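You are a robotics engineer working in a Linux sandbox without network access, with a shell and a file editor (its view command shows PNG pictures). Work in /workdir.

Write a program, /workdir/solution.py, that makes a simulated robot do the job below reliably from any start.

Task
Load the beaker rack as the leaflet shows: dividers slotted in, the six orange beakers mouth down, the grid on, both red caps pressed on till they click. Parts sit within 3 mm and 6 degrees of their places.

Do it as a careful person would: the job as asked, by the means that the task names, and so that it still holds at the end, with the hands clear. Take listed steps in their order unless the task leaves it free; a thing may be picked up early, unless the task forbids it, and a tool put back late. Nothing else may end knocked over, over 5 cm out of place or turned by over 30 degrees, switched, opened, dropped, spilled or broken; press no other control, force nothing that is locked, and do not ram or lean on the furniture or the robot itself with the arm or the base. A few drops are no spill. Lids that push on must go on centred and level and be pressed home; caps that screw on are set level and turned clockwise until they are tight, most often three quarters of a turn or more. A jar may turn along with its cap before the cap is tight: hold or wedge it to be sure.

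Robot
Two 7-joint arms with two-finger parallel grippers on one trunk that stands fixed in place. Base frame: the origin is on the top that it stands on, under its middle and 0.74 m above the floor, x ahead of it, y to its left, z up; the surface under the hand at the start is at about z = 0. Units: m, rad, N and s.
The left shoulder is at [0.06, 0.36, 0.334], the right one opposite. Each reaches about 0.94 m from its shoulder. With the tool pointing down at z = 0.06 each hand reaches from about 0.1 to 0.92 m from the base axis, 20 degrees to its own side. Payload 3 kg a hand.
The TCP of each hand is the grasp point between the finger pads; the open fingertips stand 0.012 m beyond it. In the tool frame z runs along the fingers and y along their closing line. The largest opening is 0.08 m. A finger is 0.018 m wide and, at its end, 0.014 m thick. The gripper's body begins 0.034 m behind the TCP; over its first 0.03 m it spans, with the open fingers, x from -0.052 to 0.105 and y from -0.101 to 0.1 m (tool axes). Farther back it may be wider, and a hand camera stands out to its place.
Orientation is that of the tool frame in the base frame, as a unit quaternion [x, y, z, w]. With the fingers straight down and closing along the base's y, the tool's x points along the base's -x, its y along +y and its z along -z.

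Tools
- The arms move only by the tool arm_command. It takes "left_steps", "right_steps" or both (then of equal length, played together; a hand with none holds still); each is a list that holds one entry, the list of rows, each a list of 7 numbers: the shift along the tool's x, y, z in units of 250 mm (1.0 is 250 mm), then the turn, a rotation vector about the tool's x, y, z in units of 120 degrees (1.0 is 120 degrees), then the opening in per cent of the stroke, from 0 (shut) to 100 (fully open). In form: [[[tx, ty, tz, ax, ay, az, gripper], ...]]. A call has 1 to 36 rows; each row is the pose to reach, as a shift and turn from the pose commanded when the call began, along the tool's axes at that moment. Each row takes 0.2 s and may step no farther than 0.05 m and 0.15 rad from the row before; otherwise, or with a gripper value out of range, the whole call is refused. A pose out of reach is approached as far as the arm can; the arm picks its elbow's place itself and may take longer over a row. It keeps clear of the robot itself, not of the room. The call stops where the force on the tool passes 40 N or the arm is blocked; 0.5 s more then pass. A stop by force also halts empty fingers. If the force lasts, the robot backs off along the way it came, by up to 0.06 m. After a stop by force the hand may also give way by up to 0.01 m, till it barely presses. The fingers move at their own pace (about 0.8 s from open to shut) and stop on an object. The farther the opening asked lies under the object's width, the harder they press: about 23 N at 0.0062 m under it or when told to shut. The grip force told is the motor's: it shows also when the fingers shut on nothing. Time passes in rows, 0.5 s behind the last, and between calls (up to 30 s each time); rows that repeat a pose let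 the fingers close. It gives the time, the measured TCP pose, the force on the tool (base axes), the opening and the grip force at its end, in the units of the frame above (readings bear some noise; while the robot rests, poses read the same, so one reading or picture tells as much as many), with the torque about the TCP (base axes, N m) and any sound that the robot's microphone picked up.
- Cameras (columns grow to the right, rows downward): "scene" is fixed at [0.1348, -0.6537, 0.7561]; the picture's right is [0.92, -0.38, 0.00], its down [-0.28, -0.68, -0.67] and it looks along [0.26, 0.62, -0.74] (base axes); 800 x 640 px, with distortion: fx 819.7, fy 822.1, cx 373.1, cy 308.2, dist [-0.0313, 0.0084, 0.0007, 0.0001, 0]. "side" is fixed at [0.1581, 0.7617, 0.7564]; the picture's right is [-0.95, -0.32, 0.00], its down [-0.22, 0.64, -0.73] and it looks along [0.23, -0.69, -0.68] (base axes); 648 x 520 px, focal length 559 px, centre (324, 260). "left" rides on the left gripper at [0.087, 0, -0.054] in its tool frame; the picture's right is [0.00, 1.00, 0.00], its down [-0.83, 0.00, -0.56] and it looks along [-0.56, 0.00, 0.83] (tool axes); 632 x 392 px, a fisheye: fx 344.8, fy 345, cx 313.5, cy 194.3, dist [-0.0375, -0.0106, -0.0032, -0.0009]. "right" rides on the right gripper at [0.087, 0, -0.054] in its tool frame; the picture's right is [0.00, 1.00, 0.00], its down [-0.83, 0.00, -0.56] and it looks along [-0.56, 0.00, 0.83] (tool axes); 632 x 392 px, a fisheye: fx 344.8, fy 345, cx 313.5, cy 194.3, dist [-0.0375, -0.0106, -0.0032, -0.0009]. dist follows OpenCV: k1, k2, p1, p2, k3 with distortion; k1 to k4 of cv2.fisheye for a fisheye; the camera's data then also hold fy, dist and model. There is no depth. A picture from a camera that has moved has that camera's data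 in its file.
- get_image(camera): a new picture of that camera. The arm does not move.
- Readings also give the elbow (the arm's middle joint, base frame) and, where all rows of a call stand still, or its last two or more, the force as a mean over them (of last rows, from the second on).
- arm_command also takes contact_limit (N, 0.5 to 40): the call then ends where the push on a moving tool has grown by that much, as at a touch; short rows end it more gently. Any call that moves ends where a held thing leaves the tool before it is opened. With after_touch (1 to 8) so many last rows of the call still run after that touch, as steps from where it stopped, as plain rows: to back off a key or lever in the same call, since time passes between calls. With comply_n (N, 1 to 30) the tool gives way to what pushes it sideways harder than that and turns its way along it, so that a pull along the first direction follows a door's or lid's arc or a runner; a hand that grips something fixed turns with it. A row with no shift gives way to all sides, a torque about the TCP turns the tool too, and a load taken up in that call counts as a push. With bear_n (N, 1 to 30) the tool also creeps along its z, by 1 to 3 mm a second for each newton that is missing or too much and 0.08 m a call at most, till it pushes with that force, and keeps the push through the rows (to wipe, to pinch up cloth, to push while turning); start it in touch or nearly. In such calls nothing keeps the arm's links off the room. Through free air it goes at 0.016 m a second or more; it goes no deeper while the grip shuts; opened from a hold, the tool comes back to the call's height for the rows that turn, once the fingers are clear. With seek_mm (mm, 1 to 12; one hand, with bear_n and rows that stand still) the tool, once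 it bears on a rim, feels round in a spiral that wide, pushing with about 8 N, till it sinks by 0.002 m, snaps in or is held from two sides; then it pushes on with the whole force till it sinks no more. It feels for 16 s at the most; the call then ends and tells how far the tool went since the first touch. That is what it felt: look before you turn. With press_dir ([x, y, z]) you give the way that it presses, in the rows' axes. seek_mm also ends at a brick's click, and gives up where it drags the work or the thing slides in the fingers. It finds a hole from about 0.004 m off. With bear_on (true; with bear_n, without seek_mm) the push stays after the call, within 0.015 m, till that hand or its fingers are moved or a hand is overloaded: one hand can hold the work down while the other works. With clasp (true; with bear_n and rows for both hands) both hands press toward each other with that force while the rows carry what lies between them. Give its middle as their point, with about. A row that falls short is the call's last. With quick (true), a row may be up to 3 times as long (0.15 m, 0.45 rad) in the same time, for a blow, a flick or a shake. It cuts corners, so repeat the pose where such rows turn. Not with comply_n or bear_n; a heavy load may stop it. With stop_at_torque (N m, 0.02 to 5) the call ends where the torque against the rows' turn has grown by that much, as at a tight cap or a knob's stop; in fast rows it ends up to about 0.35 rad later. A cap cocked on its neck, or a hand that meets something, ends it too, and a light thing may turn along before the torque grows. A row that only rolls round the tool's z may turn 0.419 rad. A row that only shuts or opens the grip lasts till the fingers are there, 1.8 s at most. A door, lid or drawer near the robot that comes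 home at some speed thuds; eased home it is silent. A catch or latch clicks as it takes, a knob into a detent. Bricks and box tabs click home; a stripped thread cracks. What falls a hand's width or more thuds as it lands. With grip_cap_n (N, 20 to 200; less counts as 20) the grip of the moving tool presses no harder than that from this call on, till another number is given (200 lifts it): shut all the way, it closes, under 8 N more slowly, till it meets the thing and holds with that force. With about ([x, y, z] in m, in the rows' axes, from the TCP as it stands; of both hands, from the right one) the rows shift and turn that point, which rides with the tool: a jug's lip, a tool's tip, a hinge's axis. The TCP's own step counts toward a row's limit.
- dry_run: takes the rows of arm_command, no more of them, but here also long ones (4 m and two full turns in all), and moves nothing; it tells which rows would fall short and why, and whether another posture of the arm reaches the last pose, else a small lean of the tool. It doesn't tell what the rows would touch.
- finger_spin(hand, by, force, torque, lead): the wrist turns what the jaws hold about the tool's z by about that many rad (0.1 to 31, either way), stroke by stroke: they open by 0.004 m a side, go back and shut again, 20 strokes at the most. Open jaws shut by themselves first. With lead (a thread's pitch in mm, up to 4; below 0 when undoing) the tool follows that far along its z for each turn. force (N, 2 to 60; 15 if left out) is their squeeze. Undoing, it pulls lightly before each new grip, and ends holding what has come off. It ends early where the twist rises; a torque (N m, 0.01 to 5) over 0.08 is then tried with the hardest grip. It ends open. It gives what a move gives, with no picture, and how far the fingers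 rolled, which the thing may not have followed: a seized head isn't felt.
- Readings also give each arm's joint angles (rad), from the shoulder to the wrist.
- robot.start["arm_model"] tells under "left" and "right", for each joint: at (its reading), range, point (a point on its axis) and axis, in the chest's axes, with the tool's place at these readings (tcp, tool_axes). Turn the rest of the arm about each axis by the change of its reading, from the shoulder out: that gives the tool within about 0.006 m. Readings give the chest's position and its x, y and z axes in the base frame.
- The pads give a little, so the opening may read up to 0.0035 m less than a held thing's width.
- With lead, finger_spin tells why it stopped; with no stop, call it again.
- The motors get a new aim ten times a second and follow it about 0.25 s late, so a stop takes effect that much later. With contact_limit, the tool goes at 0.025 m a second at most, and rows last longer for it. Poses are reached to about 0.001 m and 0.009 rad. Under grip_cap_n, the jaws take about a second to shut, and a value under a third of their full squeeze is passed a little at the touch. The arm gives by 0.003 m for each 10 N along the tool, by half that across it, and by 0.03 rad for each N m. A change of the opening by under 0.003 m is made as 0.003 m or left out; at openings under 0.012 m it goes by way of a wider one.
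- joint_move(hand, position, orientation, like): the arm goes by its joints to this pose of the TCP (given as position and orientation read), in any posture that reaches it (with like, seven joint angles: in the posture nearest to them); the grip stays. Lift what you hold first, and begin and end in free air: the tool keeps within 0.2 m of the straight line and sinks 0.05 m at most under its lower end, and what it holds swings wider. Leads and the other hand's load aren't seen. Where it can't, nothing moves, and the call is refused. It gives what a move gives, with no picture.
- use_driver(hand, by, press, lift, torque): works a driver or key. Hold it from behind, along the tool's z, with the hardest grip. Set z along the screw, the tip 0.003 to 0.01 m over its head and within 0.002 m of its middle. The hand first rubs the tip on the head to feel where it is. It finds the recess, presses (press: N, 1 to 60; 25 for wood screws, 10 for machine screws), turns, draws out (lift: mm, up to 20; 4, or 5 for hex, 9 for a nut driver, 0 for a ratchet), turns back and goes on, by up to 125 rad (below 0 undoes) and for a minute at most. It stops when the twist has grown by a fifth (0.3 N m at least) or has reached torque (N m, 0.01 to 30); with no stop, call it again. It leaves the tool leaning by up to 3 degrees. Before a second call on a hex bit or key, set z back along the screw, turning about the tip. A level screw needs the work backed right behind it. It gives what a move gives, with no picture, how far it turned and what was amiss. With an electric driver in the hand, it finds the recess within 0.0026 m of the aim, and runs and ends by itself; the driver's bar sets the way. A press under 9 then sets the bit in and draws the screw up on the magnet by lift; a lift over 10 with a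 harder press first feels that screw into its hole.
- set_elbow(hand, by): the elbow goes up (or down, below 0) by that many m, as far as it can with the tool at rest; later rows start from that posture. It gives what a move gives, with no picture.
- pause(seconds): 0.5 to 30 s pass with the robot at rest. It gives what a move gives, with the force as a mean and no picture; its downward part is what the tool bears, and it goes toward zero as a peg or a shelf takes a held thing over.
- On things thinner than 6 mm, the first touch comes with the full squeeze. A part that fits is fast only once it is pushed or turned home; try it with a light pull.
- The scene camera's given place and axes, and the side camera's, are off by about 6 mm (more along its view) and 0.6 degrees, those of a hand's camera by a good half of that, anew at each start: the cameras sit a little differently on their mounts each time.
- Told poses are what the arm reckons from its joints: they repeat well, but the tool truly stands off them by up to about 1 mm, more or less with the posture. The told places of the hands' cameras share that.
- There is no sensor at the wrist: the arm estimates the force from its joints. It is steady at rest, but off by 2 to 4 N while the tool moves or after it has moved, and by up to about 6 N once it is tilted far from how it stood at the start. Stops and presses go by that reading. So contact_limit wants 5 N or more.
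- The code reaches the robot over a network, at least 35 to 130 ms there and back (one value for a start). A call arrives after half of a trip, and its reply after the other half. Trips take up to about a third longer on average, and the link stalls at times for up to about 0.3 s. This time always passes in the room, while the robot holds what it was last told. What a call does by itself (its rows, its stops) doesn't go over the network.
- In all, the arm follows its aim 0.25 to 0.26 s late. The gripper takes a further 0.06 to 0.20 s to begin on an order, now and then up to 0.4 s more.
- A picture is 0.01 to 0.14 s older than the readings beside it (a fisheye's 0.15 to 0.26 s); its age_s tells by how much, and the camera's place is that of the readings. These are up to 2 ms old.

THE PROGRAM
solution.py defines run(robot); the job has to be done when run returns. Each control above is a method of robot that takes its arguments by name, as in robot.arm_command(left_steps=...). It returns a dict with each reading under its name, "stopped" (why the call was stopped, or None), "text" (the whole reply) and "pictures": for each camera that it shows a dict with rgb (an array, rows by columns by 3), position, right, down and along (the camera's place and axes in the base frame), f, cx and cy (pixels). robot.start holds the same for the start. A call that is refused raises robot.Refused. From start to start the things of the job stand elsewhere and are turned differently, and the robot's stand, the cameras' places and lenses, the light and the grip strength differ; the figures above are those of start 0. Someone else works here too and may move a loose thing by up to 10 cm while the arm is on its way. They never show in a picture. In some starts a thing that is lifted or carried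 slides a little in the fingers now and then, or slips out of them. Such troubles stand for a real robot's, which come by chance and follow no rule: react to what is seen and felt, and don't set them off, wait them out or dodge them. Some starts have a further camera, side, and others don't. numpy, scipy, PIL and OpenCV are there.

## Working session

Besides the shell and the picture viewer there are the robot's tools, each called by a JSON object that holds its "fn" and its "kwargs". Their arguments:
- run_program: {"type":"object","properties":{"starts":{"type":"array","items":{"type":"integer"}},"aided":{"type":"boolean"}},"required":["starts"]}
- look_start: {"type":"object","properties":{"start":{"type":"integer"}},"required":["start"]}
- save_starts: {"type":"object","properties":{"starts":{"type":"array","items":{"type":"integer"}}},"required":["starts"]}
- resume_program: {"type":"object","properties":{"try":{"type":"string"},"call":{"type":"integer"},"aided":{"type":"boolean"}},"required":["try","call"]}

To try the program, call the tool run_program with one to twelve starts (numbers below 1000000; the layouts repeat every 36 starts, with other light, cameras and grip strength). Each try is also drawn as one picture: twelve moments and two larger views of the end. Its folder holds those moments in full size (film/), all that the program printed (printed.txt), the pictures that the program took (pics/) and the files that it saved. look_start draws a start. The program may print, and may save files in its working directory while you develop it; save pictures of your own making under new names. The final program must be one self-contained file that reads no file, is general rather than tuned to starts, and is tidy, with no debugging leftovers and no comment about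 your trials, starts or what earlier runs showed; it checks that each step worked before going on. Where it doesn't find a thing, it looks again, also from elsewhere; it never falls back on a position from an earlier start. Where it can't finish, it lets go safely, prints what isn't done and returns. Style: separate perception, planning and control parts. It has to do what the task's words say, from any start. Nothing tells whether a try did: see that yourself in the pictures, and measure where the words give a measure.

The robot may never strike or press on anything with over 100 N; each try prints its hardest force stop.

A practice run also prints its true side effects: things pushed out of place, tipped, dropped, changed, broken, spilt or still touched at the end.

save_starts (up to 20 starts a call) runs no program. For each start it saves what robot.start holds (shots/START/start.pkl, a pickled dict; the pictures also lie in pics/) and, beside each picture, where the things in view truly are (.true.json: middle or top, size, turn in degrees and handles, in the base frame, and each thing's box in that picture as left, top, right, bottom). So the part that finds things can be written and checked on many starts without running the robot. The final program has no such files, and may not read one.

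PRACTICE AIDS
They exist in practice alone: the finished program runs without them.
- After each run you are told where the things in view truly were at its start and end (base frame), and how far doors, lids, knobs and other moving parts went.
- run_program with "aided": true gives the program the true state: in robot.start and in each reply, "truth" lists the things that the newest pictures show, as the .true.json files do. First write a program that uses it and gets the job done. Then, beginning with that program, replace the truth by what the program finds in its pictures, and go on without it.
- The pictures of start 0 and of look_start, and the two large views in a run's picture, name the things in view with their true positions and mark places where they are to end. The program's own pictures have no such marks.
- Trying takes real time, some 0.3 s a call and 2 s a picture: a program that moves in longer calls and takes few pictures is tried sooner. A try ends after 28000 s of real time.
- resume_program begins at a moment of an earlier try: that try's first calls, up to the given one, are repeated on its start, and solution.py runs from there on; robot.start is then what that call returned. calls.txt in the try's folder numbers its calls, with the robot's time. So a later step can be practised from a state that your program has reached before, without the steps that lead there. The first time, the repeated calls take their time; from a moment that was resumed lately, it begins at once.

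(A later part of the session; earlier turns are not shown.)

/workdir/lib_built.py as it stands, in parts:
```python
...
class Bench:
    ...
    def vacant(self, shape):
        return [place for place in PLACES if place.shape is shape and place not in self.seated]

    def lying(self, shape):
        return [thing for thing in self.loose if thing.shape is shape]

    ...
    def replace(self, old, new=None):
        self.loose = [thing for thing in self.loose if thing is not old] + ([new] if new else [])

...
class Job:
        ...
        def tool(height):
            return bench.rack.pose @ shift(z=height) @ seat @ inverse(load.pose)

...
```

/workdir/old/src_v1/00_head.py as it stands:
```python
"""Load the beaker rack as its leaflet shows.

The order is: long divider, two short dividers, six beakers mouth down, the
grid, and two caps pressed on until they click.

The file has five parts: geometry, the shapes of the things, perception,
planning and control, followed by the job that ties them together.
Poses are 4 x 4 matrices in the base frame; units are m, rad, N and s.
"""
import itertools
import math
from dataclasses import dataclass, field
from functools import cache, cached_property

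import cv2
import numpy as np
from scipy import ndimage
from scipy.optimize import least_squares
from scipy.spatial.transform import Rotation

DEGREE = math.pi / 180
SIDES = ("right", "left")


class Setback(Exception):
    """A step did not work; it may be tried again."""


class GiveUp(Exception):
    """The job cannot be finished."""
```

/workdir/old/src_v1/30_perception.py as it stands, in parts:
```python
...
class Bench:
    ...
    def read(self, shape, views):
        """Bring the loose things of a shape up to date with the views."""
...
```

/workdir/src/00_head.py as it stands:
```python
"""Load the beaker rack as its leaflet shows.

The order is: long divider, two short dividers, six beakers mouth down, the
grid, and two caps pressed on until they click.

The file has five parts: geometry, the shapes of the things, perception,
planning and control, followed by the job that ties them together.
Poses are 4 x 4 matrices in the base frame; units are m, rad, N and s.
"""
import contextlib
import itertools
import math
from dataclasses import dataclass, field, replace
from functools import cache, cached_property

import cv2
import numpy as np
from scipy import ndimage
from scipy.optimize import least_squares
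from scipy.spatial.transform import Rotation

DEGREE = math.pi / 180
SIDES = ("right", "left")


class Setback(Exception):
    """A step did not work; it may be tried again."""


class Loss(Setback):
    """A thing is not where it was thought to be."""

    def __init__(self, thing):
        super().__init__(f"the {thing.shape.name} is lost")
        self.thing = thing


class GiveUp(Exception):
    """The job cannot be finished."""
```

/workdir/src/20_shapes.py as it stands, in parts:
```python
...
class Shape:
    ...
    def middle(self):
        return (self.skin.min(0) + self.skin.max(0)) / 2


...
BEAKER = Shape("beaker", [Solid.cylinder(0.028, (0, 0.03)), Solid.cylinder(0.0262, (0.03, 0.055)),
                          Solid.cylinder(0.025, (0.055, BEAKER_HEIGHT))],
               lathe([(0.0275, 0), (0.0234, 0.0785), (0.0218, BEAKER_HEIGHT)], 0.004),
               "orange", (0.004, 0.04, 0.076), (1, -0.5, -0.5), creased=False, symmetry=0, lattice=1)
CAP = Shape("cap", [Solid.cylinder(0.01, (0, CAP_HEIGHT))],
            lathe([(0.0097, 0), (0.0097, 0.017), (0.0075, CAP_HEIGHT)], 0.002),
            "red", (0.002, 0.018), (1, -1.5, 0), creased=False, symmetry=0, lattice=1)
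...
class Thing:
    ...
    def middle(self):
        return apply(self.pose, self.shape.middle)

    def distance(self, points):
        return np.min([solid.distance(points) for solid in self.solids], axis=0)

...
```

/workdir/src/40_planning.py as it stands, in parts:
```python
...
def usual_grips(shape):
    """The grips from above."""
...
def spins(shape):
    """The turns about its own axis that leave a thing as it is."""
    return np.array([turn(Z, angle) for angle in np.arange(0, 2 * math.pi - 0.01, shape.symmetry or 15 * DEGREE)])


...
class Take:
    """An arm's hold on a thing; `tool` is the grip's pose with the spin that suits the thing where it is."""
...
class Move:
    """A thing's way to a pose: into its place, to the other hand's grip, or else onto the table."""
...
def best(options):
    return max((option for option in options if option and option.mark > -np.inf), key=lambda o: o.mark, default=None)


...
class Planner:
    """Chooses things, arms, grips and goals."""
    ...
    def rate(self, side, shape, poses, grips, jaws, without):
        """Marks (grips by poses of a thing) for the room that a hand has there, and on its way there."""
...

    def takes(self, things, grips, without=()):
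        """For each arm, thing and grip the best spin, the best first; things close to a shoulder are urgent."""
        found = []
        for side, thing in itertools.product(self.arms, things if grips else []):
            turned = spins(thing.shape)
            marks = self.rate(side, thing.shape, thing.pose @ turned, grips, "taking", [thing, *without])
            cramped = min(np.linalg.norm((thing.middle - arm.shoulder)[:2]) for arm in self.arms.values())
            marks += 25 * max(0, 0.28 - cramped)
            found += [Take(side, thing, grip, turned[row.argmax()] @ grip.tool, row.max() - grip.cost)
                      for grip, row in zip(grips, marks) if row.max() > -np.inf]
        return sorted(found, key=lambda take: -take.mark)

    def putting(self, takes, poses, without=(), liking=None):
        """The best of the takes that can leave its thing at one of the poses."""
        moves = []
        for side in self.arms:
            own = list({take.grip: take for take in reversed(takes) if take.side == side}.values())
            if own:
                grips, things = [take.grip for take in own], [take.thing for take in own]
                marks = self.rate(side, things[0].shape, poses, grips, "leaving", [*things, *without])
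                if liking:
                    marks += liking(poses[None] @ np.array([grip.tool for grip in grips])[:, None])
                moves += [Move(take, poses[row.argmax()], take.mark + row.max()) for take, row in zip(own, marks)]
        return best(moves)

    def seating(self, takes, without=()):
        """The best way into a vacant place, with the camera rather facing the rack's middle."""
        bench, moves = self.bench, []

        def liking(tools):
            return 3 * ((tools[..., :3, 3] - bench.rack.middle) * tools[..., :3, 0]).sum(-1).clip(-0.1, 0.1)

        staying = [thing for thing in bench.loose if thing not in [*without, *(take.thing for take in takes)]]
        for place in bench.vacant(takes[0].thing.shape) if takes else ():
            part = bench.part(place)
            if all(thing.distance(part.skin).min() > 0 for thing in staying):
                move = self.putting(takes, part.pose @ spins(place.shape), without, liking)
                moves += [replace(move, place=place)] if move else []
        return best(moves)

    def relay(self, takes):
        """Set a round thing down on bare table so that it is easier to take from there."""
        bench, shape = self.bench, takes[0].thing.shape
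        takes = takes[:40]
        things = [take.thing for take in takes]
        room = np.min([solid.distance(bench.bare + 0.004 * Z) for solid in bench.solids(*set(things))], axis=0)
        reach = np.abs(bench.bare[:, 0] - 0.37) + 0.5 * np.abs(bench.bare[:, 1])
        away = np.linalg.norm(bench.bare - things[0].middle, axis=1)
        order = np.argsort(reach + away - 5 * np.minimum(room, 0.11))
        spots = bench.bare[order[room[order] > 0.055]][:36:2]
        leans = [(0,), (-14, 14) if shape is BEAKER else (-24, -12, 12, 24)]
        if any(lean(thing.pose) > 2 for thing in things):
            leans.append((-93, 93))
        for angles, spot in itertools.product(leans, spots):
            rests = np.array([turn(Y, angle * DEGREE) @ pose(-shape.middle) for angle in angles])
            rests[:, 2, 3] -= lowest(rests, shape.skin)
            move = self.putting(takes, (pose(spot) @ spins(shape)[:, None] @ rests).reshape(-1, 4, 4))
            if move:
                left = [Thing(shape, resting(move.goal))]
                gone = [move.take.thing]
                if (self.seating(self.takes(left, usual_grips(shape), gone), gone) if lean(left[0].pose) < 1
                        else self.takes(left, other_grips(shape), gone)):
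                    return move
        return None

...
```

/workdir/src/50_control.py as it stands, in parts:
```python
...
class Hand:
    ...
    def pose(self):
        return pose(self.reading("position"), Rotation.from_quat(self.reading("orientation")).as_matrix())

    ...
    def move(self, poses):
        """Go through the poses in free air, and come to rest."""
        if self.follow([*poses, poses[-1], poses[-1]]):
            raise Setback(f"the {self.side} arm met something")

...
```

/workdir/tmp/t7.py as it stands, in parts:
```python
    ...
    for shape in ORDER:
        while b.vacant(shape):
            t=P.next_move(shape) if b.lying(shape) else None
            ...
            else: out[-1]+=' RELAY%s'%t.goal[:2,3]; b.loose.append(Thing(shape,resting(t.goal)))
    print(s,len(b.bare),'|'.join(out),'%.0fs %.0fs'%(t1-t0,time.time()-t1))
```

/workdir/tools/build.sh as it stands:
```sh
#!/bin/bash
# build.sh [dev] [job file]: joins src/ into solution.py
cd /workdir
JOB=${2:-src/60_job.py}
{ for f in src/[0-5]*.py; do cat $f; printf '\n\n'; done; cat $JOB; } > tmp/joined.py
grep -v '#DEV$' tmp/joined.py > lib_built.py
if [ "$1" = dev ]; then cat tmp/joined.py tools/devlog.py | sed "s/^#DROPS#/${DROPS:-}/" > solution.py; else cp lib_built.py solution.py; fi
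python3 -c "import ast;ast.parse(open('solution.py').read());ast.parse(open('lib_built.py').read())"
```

```bash
cd /workdir && pkill -f tmp/t7.py; python3 - <<'E'
p='src/40_planning.py'; s=open(p).read()
a=s.index('    def takes(self'); b=s.index('    def relay(self')
s=s[:a]+'''    def takes(self, things, grips, without=()):
        """For each arm, thing and grip the best spin, the best first."""
        found = []
        for side, thing in itertools.product(self.arms, things if grips else []):
            turned = spins(thing.shape)
            marks = self.rate(side, thing.shape, thing.pose @ turned, grips, "taking", [thing, *without])
            found += [Take(side, thing, grip, turned[row.argmax()] @ grip.tool, row.max() - grip.cost)
                      for grip, row in zip(grips, marks) if row.max() > -np.inf]
        return sorted(found, key=lambda take: -take.mark)

    def moves(self, takes, poses, without=(), place=None):
        """For the takes that can leave their thing at one of the poses, the best of those poses.

        At a place in the rack it is better if the camera faces the rack's middle.
        """
        found = []
        for side in self.arms:
            own = [take for take in takes if take.side == side]
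            grips = list(dict.fromkeys(take.grip for take in own))
            if own:
                marks = self.rate(side, own[0].thing.shape, poses, grips, "leaving", [*(t.thing for t in own), *without])
                tools = poses[None] @ np.array([grip.tool for grip in grips])[:, None]
                outward = ((tools[..., :3, 3] - self.bench.rack.middle) * tools[..., :3, 0]).sum(-1)
                rows = dict(zip(grips, marks + 3 * outward.clip(-0.1, 0.1) * bool(place)))
                found += [Move(take, poses[rows[take.grip].argmax()], take.mark + rows[take.grip].max(), place)
                          for take in own if rows[take.grip].max() > -np.inf]
        return found

    def seating(self, takes, without=()):
        """Share out the vacant places among the things, and begin with the hardest pair."""
        if not takes:
            return None
        bench, things = self.bench, list(dict.fromkeys(take.thing for take in takes))
        staying = [thing for thing in bench.loose if thing not in [*things, *without]]
        table = []
        for place in bench.vacant(things[0].shape):
            part = bench.part(place)
            open_ = all(thing.distance(part.skin).min() > 0 for thing in staying)
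            moves = self.moves(takes, part.pose @ spins(place.shape), without, place) if open_ else []
            table.append([best(move for move in moves if move.take.thing is thing) for thing in things])
        marks = [[move.mark if move else -100 for move in row] for row in table]
        pairs = [table[row][column] for row, column in zip(*linear_sum_assignment(marks, maximize=True))]
        return min(filter(None, pairs), key=lambda move: move.mark, default=None)

'''+s[b:]
s=s.replace("move = self.putting(takes, (pose(spot) @ spins(shape)[:, None] @ rests).reshape(-1, 4, 4))","move = best(self.moves(takes, (pose(spot) @ spins(shape)[:, None] @ rests).reshape(-1, 4, 4)))")
s=s.replace("max((option for option in options if option and option.mark > -np.inf), key=lambda o: o.mark, default=None)","max(options, key=lambda option: option.mark, default=None)")
open(p,'w').write(s)
p='src/00_head.py'; s=open(p).read()
s=s.replace('dataclass, field, replace','dataclass, field').replace('import least_squares','import least_squares, linear_sum_assignment'); open(p,'w').write(s)
s=open('tmp/t7.py').read().replace("while b.vacant(shape):","while b.vacant(shape) and len(out)<18:").replace("time.time()-t1))","time.time()-t1),flush=True)"); open('tmp/t7.py','w').write(s)
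E
tools/build.sh dev
cat > tmp/t8.py <<'E'
from t7 import *
for s in (8,15,0):
    b,arms=bench(s); P=Planner(arms,b)
    for t in b.lying(BEAKER)+b.lying(CAP):
        T=P.takes([t],usual_grips(t.shape))
        print(s,t.middle[:2],' '.join('%s%.0f:%.1f'%(k.side[0],np.degrees(np.arcsin(k.grip.tool[2,0])),k.mark) for k in T))
E
PYTHONPATH=.:tmp timeout 300 python3 tmp/t8.py
```

```text
Traceback (most recent call last):
  File "/workdir/tmp/t8.py", line 1, in <module>
    from t7 import *
  File "/workdir/tmp/t7.py", line 2, in <module>
    from data import *
  File "/workdir/tools/data.py", line 2, in <module>
    import pickle, glob, json, cv2, numpy as np, sys
ModuleNotFoundError: No module named 'cv2'
```

```bash
cd /workdir && echo $PYTHONPATH | cut -c1-200; timeout 300 python3 tmp/t8.py
```

```text
8 [ 0.47  -0.204] r-0:3.1 r12:3.1 l-0:3.0 r-12:3.0 l12:2.9 l-12:2.8 r24:2.8 l24:2.6 r-24:2.6 l-24:2.4 r36:2.3 l36:2.1
8 [ 0.14 -0.18] l-24:2.5 r36:1.6
8 [ 0.341 -0.223] l-0:3.0 l12:2.9 l-12:2.8 r24:2.7 l24:2.6 r12:2.6 r-12:2.5 r-24:2.5 l-24:2.4 r36:2.2 r-0:2.2 l36:2.1
8 [ 0.195 -0.283] 
8 [ 0.438 -0.357] r12:3.0 r-0:3.0 r-12:2.9 r24:2.8 r-24:2.5 l24:2.4 r36:2.3 l12:2.3 l-24:2.2 l-12:2.2 l36:1.9
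8 [ 0.346 -0.319] l12:2.8 l-12:2.7 r24:2.6 l24:2.5 r-24:2.4 r12:2.3 l-24:2.3 r-12:2.2 r36:2.1 l36:1.9
8 [0.199 0.212] 
8 [0.276 0.134] r12:1.4 l12:0.9
15 [ 0.417 -0.179] r-0:3.1 l-0:3.0 r12:3.0 r-12:2.9 l12:2.9 l-12:2.8 r24:2.8 l24:2.6 r-24:2.5 l-24:2.4 r36:2.3 l36:2.1
15 [ 0.322 -0.18 ] l-0:3.1 l12:3.0 l-12:2.9 r24:2.7 r12:2.7 l24:2.7 r-12:2.6 l-24:2.5 r-24:2.3 r-0:2.3 r36:2.2 l36:2.1
15 [ 0.211 -0.185] l-12:2.9 l24:2.7 l-24:2.5 l36:2.2 r36:2.0 r24:1.9 r-24:1.7
15 [ 0.403 -0.267] r12:3.0 l-0:2.9 r-12:2.9 l12:2.8 l-12:2.8 r-0:2.7 r24:2.7 r-24:2.5 l24:2.5 l-24:2.3 r36:2.2 l36:2.0
15 [ 0.315 -0.311] l12:2.8 l-12:2.7 l24:2.5 l-24:2.3 r24:2.2 r36:2.2 l36:2.0 r-24:2.0
15 [ 0.201 -0.291] 
15 [0.49  0.252] l-0:2.4 r-0:2.2 l12:2.0 l-12:1.9 r12:1.7 l24:1.4 l-24:1.2 r-12:1.1 r24:1.1 l36:0.8 r36:0.5
15 [0.608 0.296] l-0:2.3 l12:1.9 l-12:1.8 l24:1.3 l-24:1.1 l36:0.7
0 [ 0.174 -0.184] l-12:2.9 l-24:2.5 r36:1.7
0 [ 0.473 -0.163] r-0:3.1 r12:3.1 l-0:3.0 r-12:3.0 l12:2.9 l-12:2.8 r24:2.8 l24:2.6 r-24:2.5 l-24:2.4 r36:2.3 l36:2.1
0 [ 0.313 -0.174] l-0:3.1 l12:3.0 l-12:2.9 r24:2.7 l24:2.7 r12:2.6 r-12:2.5 r-24:2.5 l-24:2.5 r36:2.2 r-0:2.2 l36:2.2
0 [ 0.223 -0.293] r36:1.3
0 [ 0.342 -0.268] l-0:3.0 l12:2.9 l-12:2.8 r24:2.7 l24:2.6 r12:2.4 l-24:2.4 r-12:2.3 r-24:2.3 r36:2.2 l36:2.0
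0 [ 0.46 -0.25] r-0:3.1 r12:3.0 r-12:2.9 l-0:2.9 l12:2.8 r24:2.8 l-12:2.7 r-24:2.6 l24:2.5 l-24:2.3 r36:2.3 l36:2.0
0 [0.588 0.348] l-0:2.1 l12:1.6 l-12:1.5 l24:1.1 l-24:0.9
0 [0.343 0.422] l12:1.9 l24:1.9 l-12:1.8 l-24:1.7 l36:1.5
```

```bash
cd /workdir; ls; ls src tools tmp runs | head -150; wc -l src/*.py
```

```text
lib_built.py
old
pics
runs
shots
solution.py
src
start0
tmp
tools
runs:
001_start0
004_start6
005_start6
006_start6
007_start0
007_start1
007_start15
007_start2
007_start23
007_start27
007_start3
007_start35
007_start4
007_start5
007_start8
007_start9
008_start9
009_start9
010_start0
010_start15
010_start2
010_start3
011_start0
011_start10
011_start11
011_start12
011_start2
011_start3
011_start5
011_start7
012_start12

src:
00_head.py
10_geometry.py
20_shapes.py
30_perception.py
40_planning.py
50_control.py
60_job.py

tmp:
M1.pkl
a.png
b.png
ba0.pkl
ba2.pkl
ba3.pkl
ba3.py
c.png
c1.py
c2.py
cal.pkl
col.py
collect.py
job_jm.py
joined.py
m0.png
m1.png
m1.py
m2.png
m2.py
o1
o2
pics.py
r1.py
r2.py
s1.py
show.py
t.py
t1.py
t2.py
t3.py
t4.py
t5.py
t6.py
t7.py
t8.py
zoom.py

tools:
ba0.py
ba1.py
ba2.py
build.sh
data.py
devlog.py
dims.py
geo.py
kin.py
meas.py
montage.py
xlib.py
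    39 src/00_head.py
   163 src/10_geometry.py
   269 src/20_shapes.py
   604 src/30_perception.py
   542 src/40_planning.py
   210 src/50_control.py
   426 src/60_job.py
  2253 total
```

```bash
cd /workdir; cat src/00_head.py src/10_geometry.py src/20_shapes.py
```

```text
"""Load the beaker rack as its leaflet shows.

The order is: long divider, two short dividers, six beakers mouth down, the
grid, and two caps pressed on until they click.

The file has five parts: geometry, the shapes of the things, perception,
planning and control, followed by the job that ties them together.
Poses are 4 x 4 matrices in the base frame; units are m, rad, N and s.
"""
import contextlib
import itertools
import math
from dataclasses import dataclass, field
from functools import cache, cached_property

import cv2
import numpy as np
from scipy import ndimage
from scipy.optimize import least_squares, linear_sum_assignment
from scipy.spatial.transform import Rotation

DEGREE = math.pi / 180
SIDES = ("right", "left")


class Setback(Exception):
    """A step did not work; it may be tried again."""


class Loss(Setback):
    """A thing is not where it was thought to be."""

    def __init__(self, thing):
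        super().__init__(f"the {thing.shape.name} is lost")
        self.thing = thing


class GiveUp(Exception):
    """The job cannot be finished."""
# =============================================================================
# Geometry
# =============================================================================

X, Y, Z = np.eye(3)


def pose(position=(0, 0, 0), rotation=None):
    matrix = np.eye(4)
    matrix[:3, 3] = position
    if rotation is not None:
        matrix[:3, :3] = rotation
    return matrix


def shift(x=0.0, y=0.0, z=0.0):
    return pose((x, y, z))


def turn(axis, angle):
    return pose(rotation=Rotation.from_rotvec(np.asarray(axis) * angle).as_matrix())


def twist(vector):
    """The pose of a shift and a rotation vector."""
    return pose(vector[:3], Rotation.from_rotvec(vector[3:]).as_matrix())


def untwist(matrix):
    return np.r_[matrix[:3, 3], Rotation.from_matrix(matrix[:3, :3]).as_rotvec()]


def inverse(matrix):
    return pose(-matrix[:3, :3].T @ matrix[:3, 3], matrix[:3, :3].T)


def apply(matrix, points):
    return np.asarray(points) @ matrix[:3, :3].T + matrix[:3, 3]


def carried(points, poses):
    """The points at each of the poses."""
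    return points @ poses[:, :3, :3].transpose(0, 2, 1) + poses[:, None, :3, 3]


def unit(vectors):
    return vectors / (np.linalg.norm(vectors, axis=-1, keepdims=True) + 1e-12)


def wrap(angle, period=2 * math.pi):
    return (angle + period / 2) % period - period / 2


def heading(matrix):
    """The turn of a pose about the vertical, read from its y axis."""
    return math.atan2(-matrix[0, 1], matrix[1, 1])


def lean(matrix):
    """The angle between a pose's z axis and the vertical."""
    return math.acos(np.clip(matrix[2, 2], -1, 1))


def levelled(matrix):
    """The pose turned about its own z axis until its y axis is level."""
    return matrix @ turn(Z, math.atan2(matrix[2, 1], matrix[2, 0]))


def gap(first, second):
    """The distance and the angle between two poses."""
    step = untwist(inverse(first) @ second)
    return np.linalg.norm(step[:3]), np.linalg.norm(step[3:])


def downward(yaw=0.0, pitch=0.0):
    """A tool orientation with the fingers down.

    At yaw 0 the camera is on the robot's side of the hand; a positive pitch
    lifts the camera and makes it look more steeply down.
    """
    return turn(Z, yaw) @ turn(Y, pitch + math.pi)


@dataclass
class Solid:
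    """A box whose upright edges are rounded by `corner`, grown by `pad`."""

    frame: np.ndarray
    half: np.ndarray
    corner: float = 0.0
    pad: float = 0.0

    @classmethod
    def box(cls, x, y, z, corner=0.0):
        limits = np.array([x, y, z], float)
        return cls(pose(limits.mean(1)), np.abs(np.diff(limits))[:, 0] / 2, corner)

    @classmethod
    def cylinder(cls, radius, z, x=0.0, y=0.0):
        return cls.box((x - radius, x + radius), (y - radius, y + radius), z, radius)

    @classmethod
    def ball(cls, centre, radius):
        return cls(pose(centre), np.zeros(3), pad=radius)

    def moved(self, matrix):
        return Solid(matrix @ self.frame, self.half, self.corner, self.pad)

    def grown(self, margin):
        return Solid(self.frame, self.half, self.corner, self.pad + margin)

    def distance(self, points):
        beyond = np.abs((points - self.frame[:3, 3]) @ self.frame[:3, :3]) - self.half
        x, y, z = beyond[..., 0] + self.corner, beyond[..., 1] + self.corner, beyond[..., 2]
        flat = self._outside(x, y) - self.corner
        return self._outside(flat, z) - self.pad

    @staticmethod
    def _outside(a, b):
        return np.hypot(np.maximum(a, 0), np.maximum(b, 0)) + np.minimum(np.maximum(a, b), 0)

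    def span(self, eye, rays):
        """The distances at which unit rays from the eye enter and leave this solid."""
        start = (eye - self.frame[:3, 3]) @ self.frame[:3, :3]
        rays = rays @ self.frame[:3, :3] + 1e-9
        half = self.half + self.pad
        first, second = (-half - start) / rays, (half - start) / rays
        enter, leave = np.maximum(np.minimum(first, second).max(1), 0), np.maximum(first, second).min(1)
        if self.corner:
            square = (rays[:, :2] ** 2).sum(1)
            nearest = -(rays[:, :2] @ start[:2]) / square
            room = half[0] ** 2 - ((start[:2] + nearest[:, None] * rays[:, :2]) ** 2).sum(1)
            chord = np.sqrt(np.maximum(room, 0) / square)
            enter, leave = np.maximum(enter, nearest - chord), np.minimum(leave, nearest + chord)
        return enter, leave

    def hides(self, eye, points, slack=0.0015):
        """Which of the points lie behind this solid, seen from the eye."""
        length = np.linalg.norm(points - eye, axis=1)
        enter, leave = self.span(eye, (points - eye) / length[:, None])
        return np.minimum(leave, length - slack) - enter > 1e-4

    def skin(self, spacing):
        """Points spread over the surface."""
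        axes = [np.linspace(-h, h, math.ceil(2 * h / spacing) + 1) for h in self.half]
        points = np.stack(np.meshgrid(*axes), -1).reshape(-1, 3)
        points = points[(np.abs(points) >= self.half - 1e-9).any(1)]
        if self.corner:
            radius = np.linalg.norm(points[:, :2], axis=1, keepdims=True)
            points[:, :2] *= np.minimum(1, self.corner / (radius + 1e-9))
        return apply(self.frame, points)


def placed(solids, matrix):
    return [solid.moved(matrix) for solid in solids]


def grown(solids, margin):
    return [solid.grown(margin) for solid in solids]


def skin_of(solids, spacing):
    return np.vstack([solid.skin(spacing) for solid in solids])
# =============================================================================
# Shapes: the hand, and the parts with their origin in the middle of their foot
# =============================================================================

STROKE = 0.08
FINGERTIP = 0.012
CAMERA_MOUNT = pose((0.0867, 0, -0.0535),
                    Rotation.from_matrix([[0, -0.8268, -0.5625], [1, 0, 0], [0, -0.5625, 0.8268]]).as_matrix())
BODY_SOLIDS = [
    Solid.box((-0.023, 0.023), (-0.102, 0.102), (-0.06, -0.034)),
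    Solid.box((-0.032, 0.032), (-0.104, 0.104), (-0.115, -0.06)),
    Solid.box((-0.053, -0.023), (-0.02, 0.02), (-0.085, -0.043)),
    Solid.box((0.023, 0.075), (-0.008, 0.008), (-0.1, -0.066)),
    Solid.box((0.07, 0.111), (-0.018, 0.018), (-0.084, -0.046)),
]
BODY_SKIN = np.vstack([solid.skin(spacing) for solid, spacing
                       in zip(BODY_SOLIDS, (0.009, 0.03, 0.012, 0.02, 0.012))])


def finger_solids(opening):
    segments = ((0, 0.014, 0.009, (-0.008, FINGERTIP)),
                (0.007, 0.020, 0.0105, (-0.022, -0.008)),
                (0.012, 0.027, 0.0115, (-0.036, -0.022)))
    return [Solid.box((-half, half), (sign * (opening / 2 + near), sign * (opening / 2 + far)), z)
            for sign in (1, -1) for near, far, half, z in segments]


def hand_solids(opening):
    return BODY_SOLIDS + finger_solids(opening)


@cache
def hand_skin(opening):
    return np.vstack([BODY_SKIN, skin_of(finger_solids(opening), 0.008)])


def fixed_solids(shoulders):
    """The robot's own post and arm bases."""
    solids = [Solid.cylinder(0.06, (0, 0.13), -0.01), Solid.cylinder(0.03, (0, 1.2), -0.05)]
    for x, y, z in shoulders:
        solids += [Solid.cylinder(0.065, (0, z), x, y), Solid.cylinder(0.08, (0, 0.14), x, y),
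                   Solid.box((x - 0.16, x + 0.02), (y - 0.1, y + 0.1), (0, 0.09)), Solid.ball((x, y, z), 0.1)]
    return solids


def rectangle(half_x, half_y, x=0.0, y=0.0):
    return np.array([[1, -1], [1, 1], [-1, 1], [-1, -1]]) * (half_x, half_y) + (x, y)


def circle(radius, x=0.0, corners=40):
    angles = np.arange(corners) * 2 * math.pi / corners
    return radius * np.c_[np.cos(angles), np.sin(angles)] + (x, 0)


def loft(layers, spacing, foot=True):
    """Samples on the edges of a body through (polygon, height) layers; a hole runs clockwise.

    Each sample holds a point and the normals of the two faces that meet there.
    """
    rings = np.array([np.c_[polygon, np.full(len(polygon), z)] for polygon, z in layers])
    onward = np.roll(rings, -1, 1)
    walls = unit(np.cross((onward - rings)[:-1], np.diff(rings, axis=0)))
    flat = np.broadcast_to(Z, rings[:1].shape)
    faces = np.concatenate([-flat, walls, flat])
    before = np.roll(walls, 1, 1)
    level = np.stack([rings, onward, faces[1:], faces[:-1]], 2)[0 if foot else 1:]
    upright = np.stack([rings[:-1], rings[1:], before, walls], 2)
    upright = upright[np.cross(before, walls)[..., 2] > 0] if foot else upright[:0, 0]
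    samples = []
    for first, last, *normals in np.concatenate([level.reshape(-1, 4, 3), upright]):
        count = max(1, round(np.linalg.norm(last - first) / spacing))
        samples += [(first + (last - first) * (k + 0.5) / count, *normals) for k in range(count)]
    return np.array(samples)


def prism(polygon, z, spacing, foot=True):
    return loft([(polygon, z[0]), (polygon, z[1])], spacing, foot)


def lathe(profile, spacing, x=0.0):
    return loft([(circle(radius, x), z) for radius, z in profile], spacing)


def moved_edges(edges, matrix):
    edges = edges @ matrix[:3, :3].T
    edges[:, 0] += matrix[:3, 3]
    return edges


@dataclass(eq=False)
class Shape:
    """What a kind of thing looks like and what room it takes."""

    name: str
    solids: list
    edges: np.ndarray
    colour: str
    levels: tuple               # heights at which its sections tell it from other things
    contrast: tuple = None      # weights of red, green and blue that make it brighter than its ground
    creased: bool = True        # whether the edges of its top show against its own sides
    symmetry: float = math.pi   # the turn about its z axis that leaves it as it is; 0 if any does
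    lattice: float = 0.0015     # how deep one can look into its solids

    @property
    def round(self):
        return not self.symmetry

    @cached_property
    def skin(self):
        return skin_of(self.solids, 0.012)

    @cached_property
    def middle(self):
        return (self.skin.min(0) + self.skin.max(0)) / 2


RACK_INSIDE = (0.1001, 0.0661)
RACK_RIM = 0.0498
RACK_FLOOR = 0.0048
PIN_X = 0.113
POST_TOP = 0.0875
PIN_TOP = 0.108
CROSS_X = 0.034
CELL_X, CELL_Y = 0.068, 0.034
DIVIDER_HEIGHT = 0.056
DIVIDER_THICKNESS = 0.004
BEAKER_HEIGHT = 0.08
GRID_PLATE = 0.005
GRID_HEIGHT = 0.028
CAP_HEIGHT = 0.02
STAND_TOP = 0.008
STAND_SLOTS = (-0.052, 0, 0.052)


def rack_shape():
    outer, inner = (0.1049, 0.0708), RACK_INSIDE
    edges = [prism(rectangle(*outer), (0.0007, RACK_RIM), 0.004),
             prism(rectangle(*inner)[::-1], (0, RACK_RIM), 0.004, foot=False)]
    for column, row in itertools.product(np.arange(-7.5, 8), np.arange(-4.5, 5)):
        hole = rectangle(0.003, 0.003, 0.012135 * column, 0.0126 * row)
        edges.append(prism(hole[::-1], (0, RACK_FLOOR), 0.01, foot=False))
    solids = [Solid.box((-outer[0], outer[0]), (-outer[1], outer[1]), (0, RACK_FLOOR))]
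    for sign in (1, -1):
        edges += [prism(rectangle(0.0079, 0.0107, sign * PIN_X), (0.0007, POST_TOP), 0.004),
                  lathe([(0.004, POST_TOP), (0.004, PIN_TOP - 0.003), (0.002, PIN_TOP)], 0.0015, sign * PIN_X)]
        solids += [Solid.box((sign * inner[0], sign * outer[0]), (-outer[1], outer[1]), (0, RACK_RIM)),
                   Solid.box((-outer[0], outer[0]), (sign * inner[1], sign * outer[1]), (0, RACK_RIM)),
                   Solid.box((sign * 0.1051, sign * 0.1209), (-0.0107, 0.0107), (0, POST_TOP)),
                   Solid.cylinder(0.004, (POST_TOP, PIN_TOP), sign * PIN_X)]
    return Shape("rack", solids, np.vstack(edges), "blue", (0.003, 0.048), (-0.8, 0, 1))


def divider_shape(name, half, windows, top_notches=(), foot_notches=()):
    height, thick = DIVIDER_HEIGHT, DIVIDER_THICKNESS / 2
    outline = [(-half, 0.004), (0.002 - half, 0)]
    for x in foot_notches:
        outline += [(x - 0.0025, 0), (x - 0.0025, height / 2), (x + 0.0025, height / 2), (x + 0.0025, 0)]
    outline += [(half - 0.002, 0), (half, 0.004), (half, height)]
    for x in top_notches:
        outline += [(x + 0.0025, height), (x + 0.0025, height / 2), (x - 0.0025, height / 2), (x - 0.0025, height)]
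    outline += [(-half, height)]
    edges = [prism(np.array(outline), (-thick, thick), 0.004)]
    edges += [prism(rectangle(0.0035, 0.014, x, height / 2)[::-1], (-thick, thick), 0.007)
              for x in sorted({sign * x for x in windows for sign in (1, -1)})]
    solids = [Solid.box((-half, half), (-thick, thick), (0, height))]
    return Shape(name, solids, moved_edges(np.vstack(edges), turn(X, math.pi / 2)), "pale", (0.054,), lattice=0.008)


def grid_shape():
    bar, spine, plate = 0.0024, 0.011, (0, GRID_PLATE)
    columns, rows = np.linspace(-0.0891, 0.0891, 6), (0.026, 0.0432)
    quarter = [(0.125, spine), (columns[-1] + bar, spine), (columns[-1] + bar, rows[1] + bar)]
    half = np.vstack([quarter, np.array(quarter)[::-1] * (-1, 1)])
    edges = [prism(np.vstack([half, -half]), plate, 0.004, foot=False)]
    solids = [Solid.box((-0.125, 0.125), (-spine, spine), plate),
              Solid.box((-0.03, 0.03), (-0.006, 0.006), (0, GRID_HEIGHT))]
    solids += [Solid.box((x - bar, x + bar), (-rows[1], rows[1]), plate) for x in columns]
    for sign in (1, -1):
        edges.append(prism(circle(0.0045, sign * PIN_X, 16)[::-1], plate, 0.004, foot=False))
        solids += [Solid.box((-0.091, 0.091), (sign * y - bar, sign * y + bar), plate) for y in rows]
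        for near, far in ((spine, rows[0] - bar), (rows[0] + bar, rows[1] - bar)):
            for left, right in zip(columns + bar, columns[1:] - bar):
                cell = rectangle((right - left) / 2, (far - near) / 2, (left + right) / 2, sign * (near + far) / 2)
                edges.append(prism(cell[::-1], plate, 0.006, foot=False))
    return Shape("grid", solids, np.vstack(edges), "pale", (0.004,), (0.5, 0, 0.5))


def leaflet_shape():
    half, depth, foot, height = 0.21, 0.184, 0.006, 0.265
    length = math.hypot(height - foot, depth)
    front = shift(z=foot) @ turn(Y, -math.atan2(height - foot, depth))
    board = Solid.box((0, length), (-half, half), (-0.02, 0)).moved(front)
    floor = Solid.box((-0.003, depth + 0.007), (-half, half), (0, foot))
    back = Solid.box((depth - 0.06, depth + 0.007), (-half, half), (0, 0.17))
    edges = prism(rectangle(length / 2, half, length / 2), (-0.001, 0), 0.01, foot=False)
    return Shape("leaflet", [board, floor, back], moved_edges(edges, front), "covered", (0.003,), (1, -0.5, 0.5),
                 symmetry=2 * math.pi, lattice=0.01)


def stand_shape():
    solids = [Solid.box((-0.06, 0.06), (-0.07, 0.07), (0, STAND_TOP))]
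    solids += [Solid.box((x - 0.008, x + 0.008), (slot + y - 0.002, slot + y + 0.002), (STAND_TOP, 0.027))
               for x in (0.049, -0.049) for slot in STAND_SLOTS for y in (0.005, -0.005)]
    edges = prism(rectangle(0.06, 0.07), (0, STAND_TOP), 0.004, foot=False)
    return Shape("divider stand", solids, edges, "wood", (0.004,), (1, -1, 0))


RACK = rack_shape()
STAND = stand_shape()
GRID = grid_shape()
LEAFLET = leaflet_shape()
LONG_DIVIDER = divider_shape("long divider", 0.0993, (0, 0.016, 0.051, 0.067, 0.083),
                             top_notches=(CROSS_X, -CROSS_X))
SHORT_DIVIDER = divider_shape("short divider", 0.0653, (0.018, 0.034, 0.05), foot_notches=(0,))
BEAKER = Shape("beaker", [Solid.cylinder(0.028, (0, 0.03)), Solid.cylinder(0.0262, (0.03, 0.055)),
                          Solid.cylinder(0.025, (0.055, BEAKER_HEIGHT))],
               lathe([(0.0275, 0), (0.0234, 0.0785), (0.0218, BEAKER_HEIGHT)], 0.004),
               "orange", (0.004, 0.04, 0.076), (1, -0.5, -0.5), creased=False, symmetry=0, lattice=1)
CAP = Shape("cap", [Solid.cylinder(0.01, (0, CAP_HEIGHT))],
            lathe([(0.0097, 0), (0.0097, 0.017), (0.0075, CAP_HEIGHT)], 0.002),
            "red", (0.002, 0.018), (1, -1.5, 0), creased=False, symmetry=0, lattice=1)
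DIVIDERS = (LONG_DIVIDER, SHORT_DIVIDER)
ORDER = (*DIVIDERS, BEAKER, GRID, CAP)


@dataclass(eq=False)
class Place:
    """Where a part belongs in the rack, and the height of its foot where it first can touch."""

    shape: Shape
    pose: np.ndarray
    mouth: float


PLACES = [Place(LONG_DIVIDER, shift(z=RACK_FLOOR), RACK_RIM)]
PLACES += [Place(SHORT_DIVIDER, shift(x, 0, RACK_FLOOR) @ turn(Z, math.pi / 2), RACK_RIM)
           for x in (CROSS_X, -CROSS_X)]
PLACES += [Place(BEAKER, shift(x, y, RACK_FLOOR), RACK_FLOOR + DIVIDER_HEIGHT)
           for x in (0, CELL_X, -CELL_X) for y in (CELL_Y, -CELL_Y)]
PLACES += [Place(GRID, shift(z=POST_TOP), PIN_TOP)]
PLACES += [Place(CAP, shift(x, 0, POST_TOP + GRID_PLATE), PIN_TOP) for x in (PIN_X, -PIN_X)]


@dataclass(eq=False)
class Thing:
    """A shape at a pose; `support` is the share of its edges that a picture showed there."""

    shape: Shape
    pose: np.ndarray
    support: float = 0.0

    @property
    def solids(self):
        return placed(self.shape.solids, self.pose)

    @property
    def skin(self):
        return apply(self.pose, self.shape.skin)

    @property
    def middle(self):
        return apply(self.pose, self.shape.middle)

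    def distance(self, points):
        return np.min([solid.distance(points) for solid in self.solids], axis=0)

    def overlaps(self, other):
        """Whether the two take up the same room, so that they cannot both be there."""
        return np.mean(other.distance(self.skin) < 0.003) > 0.4
```

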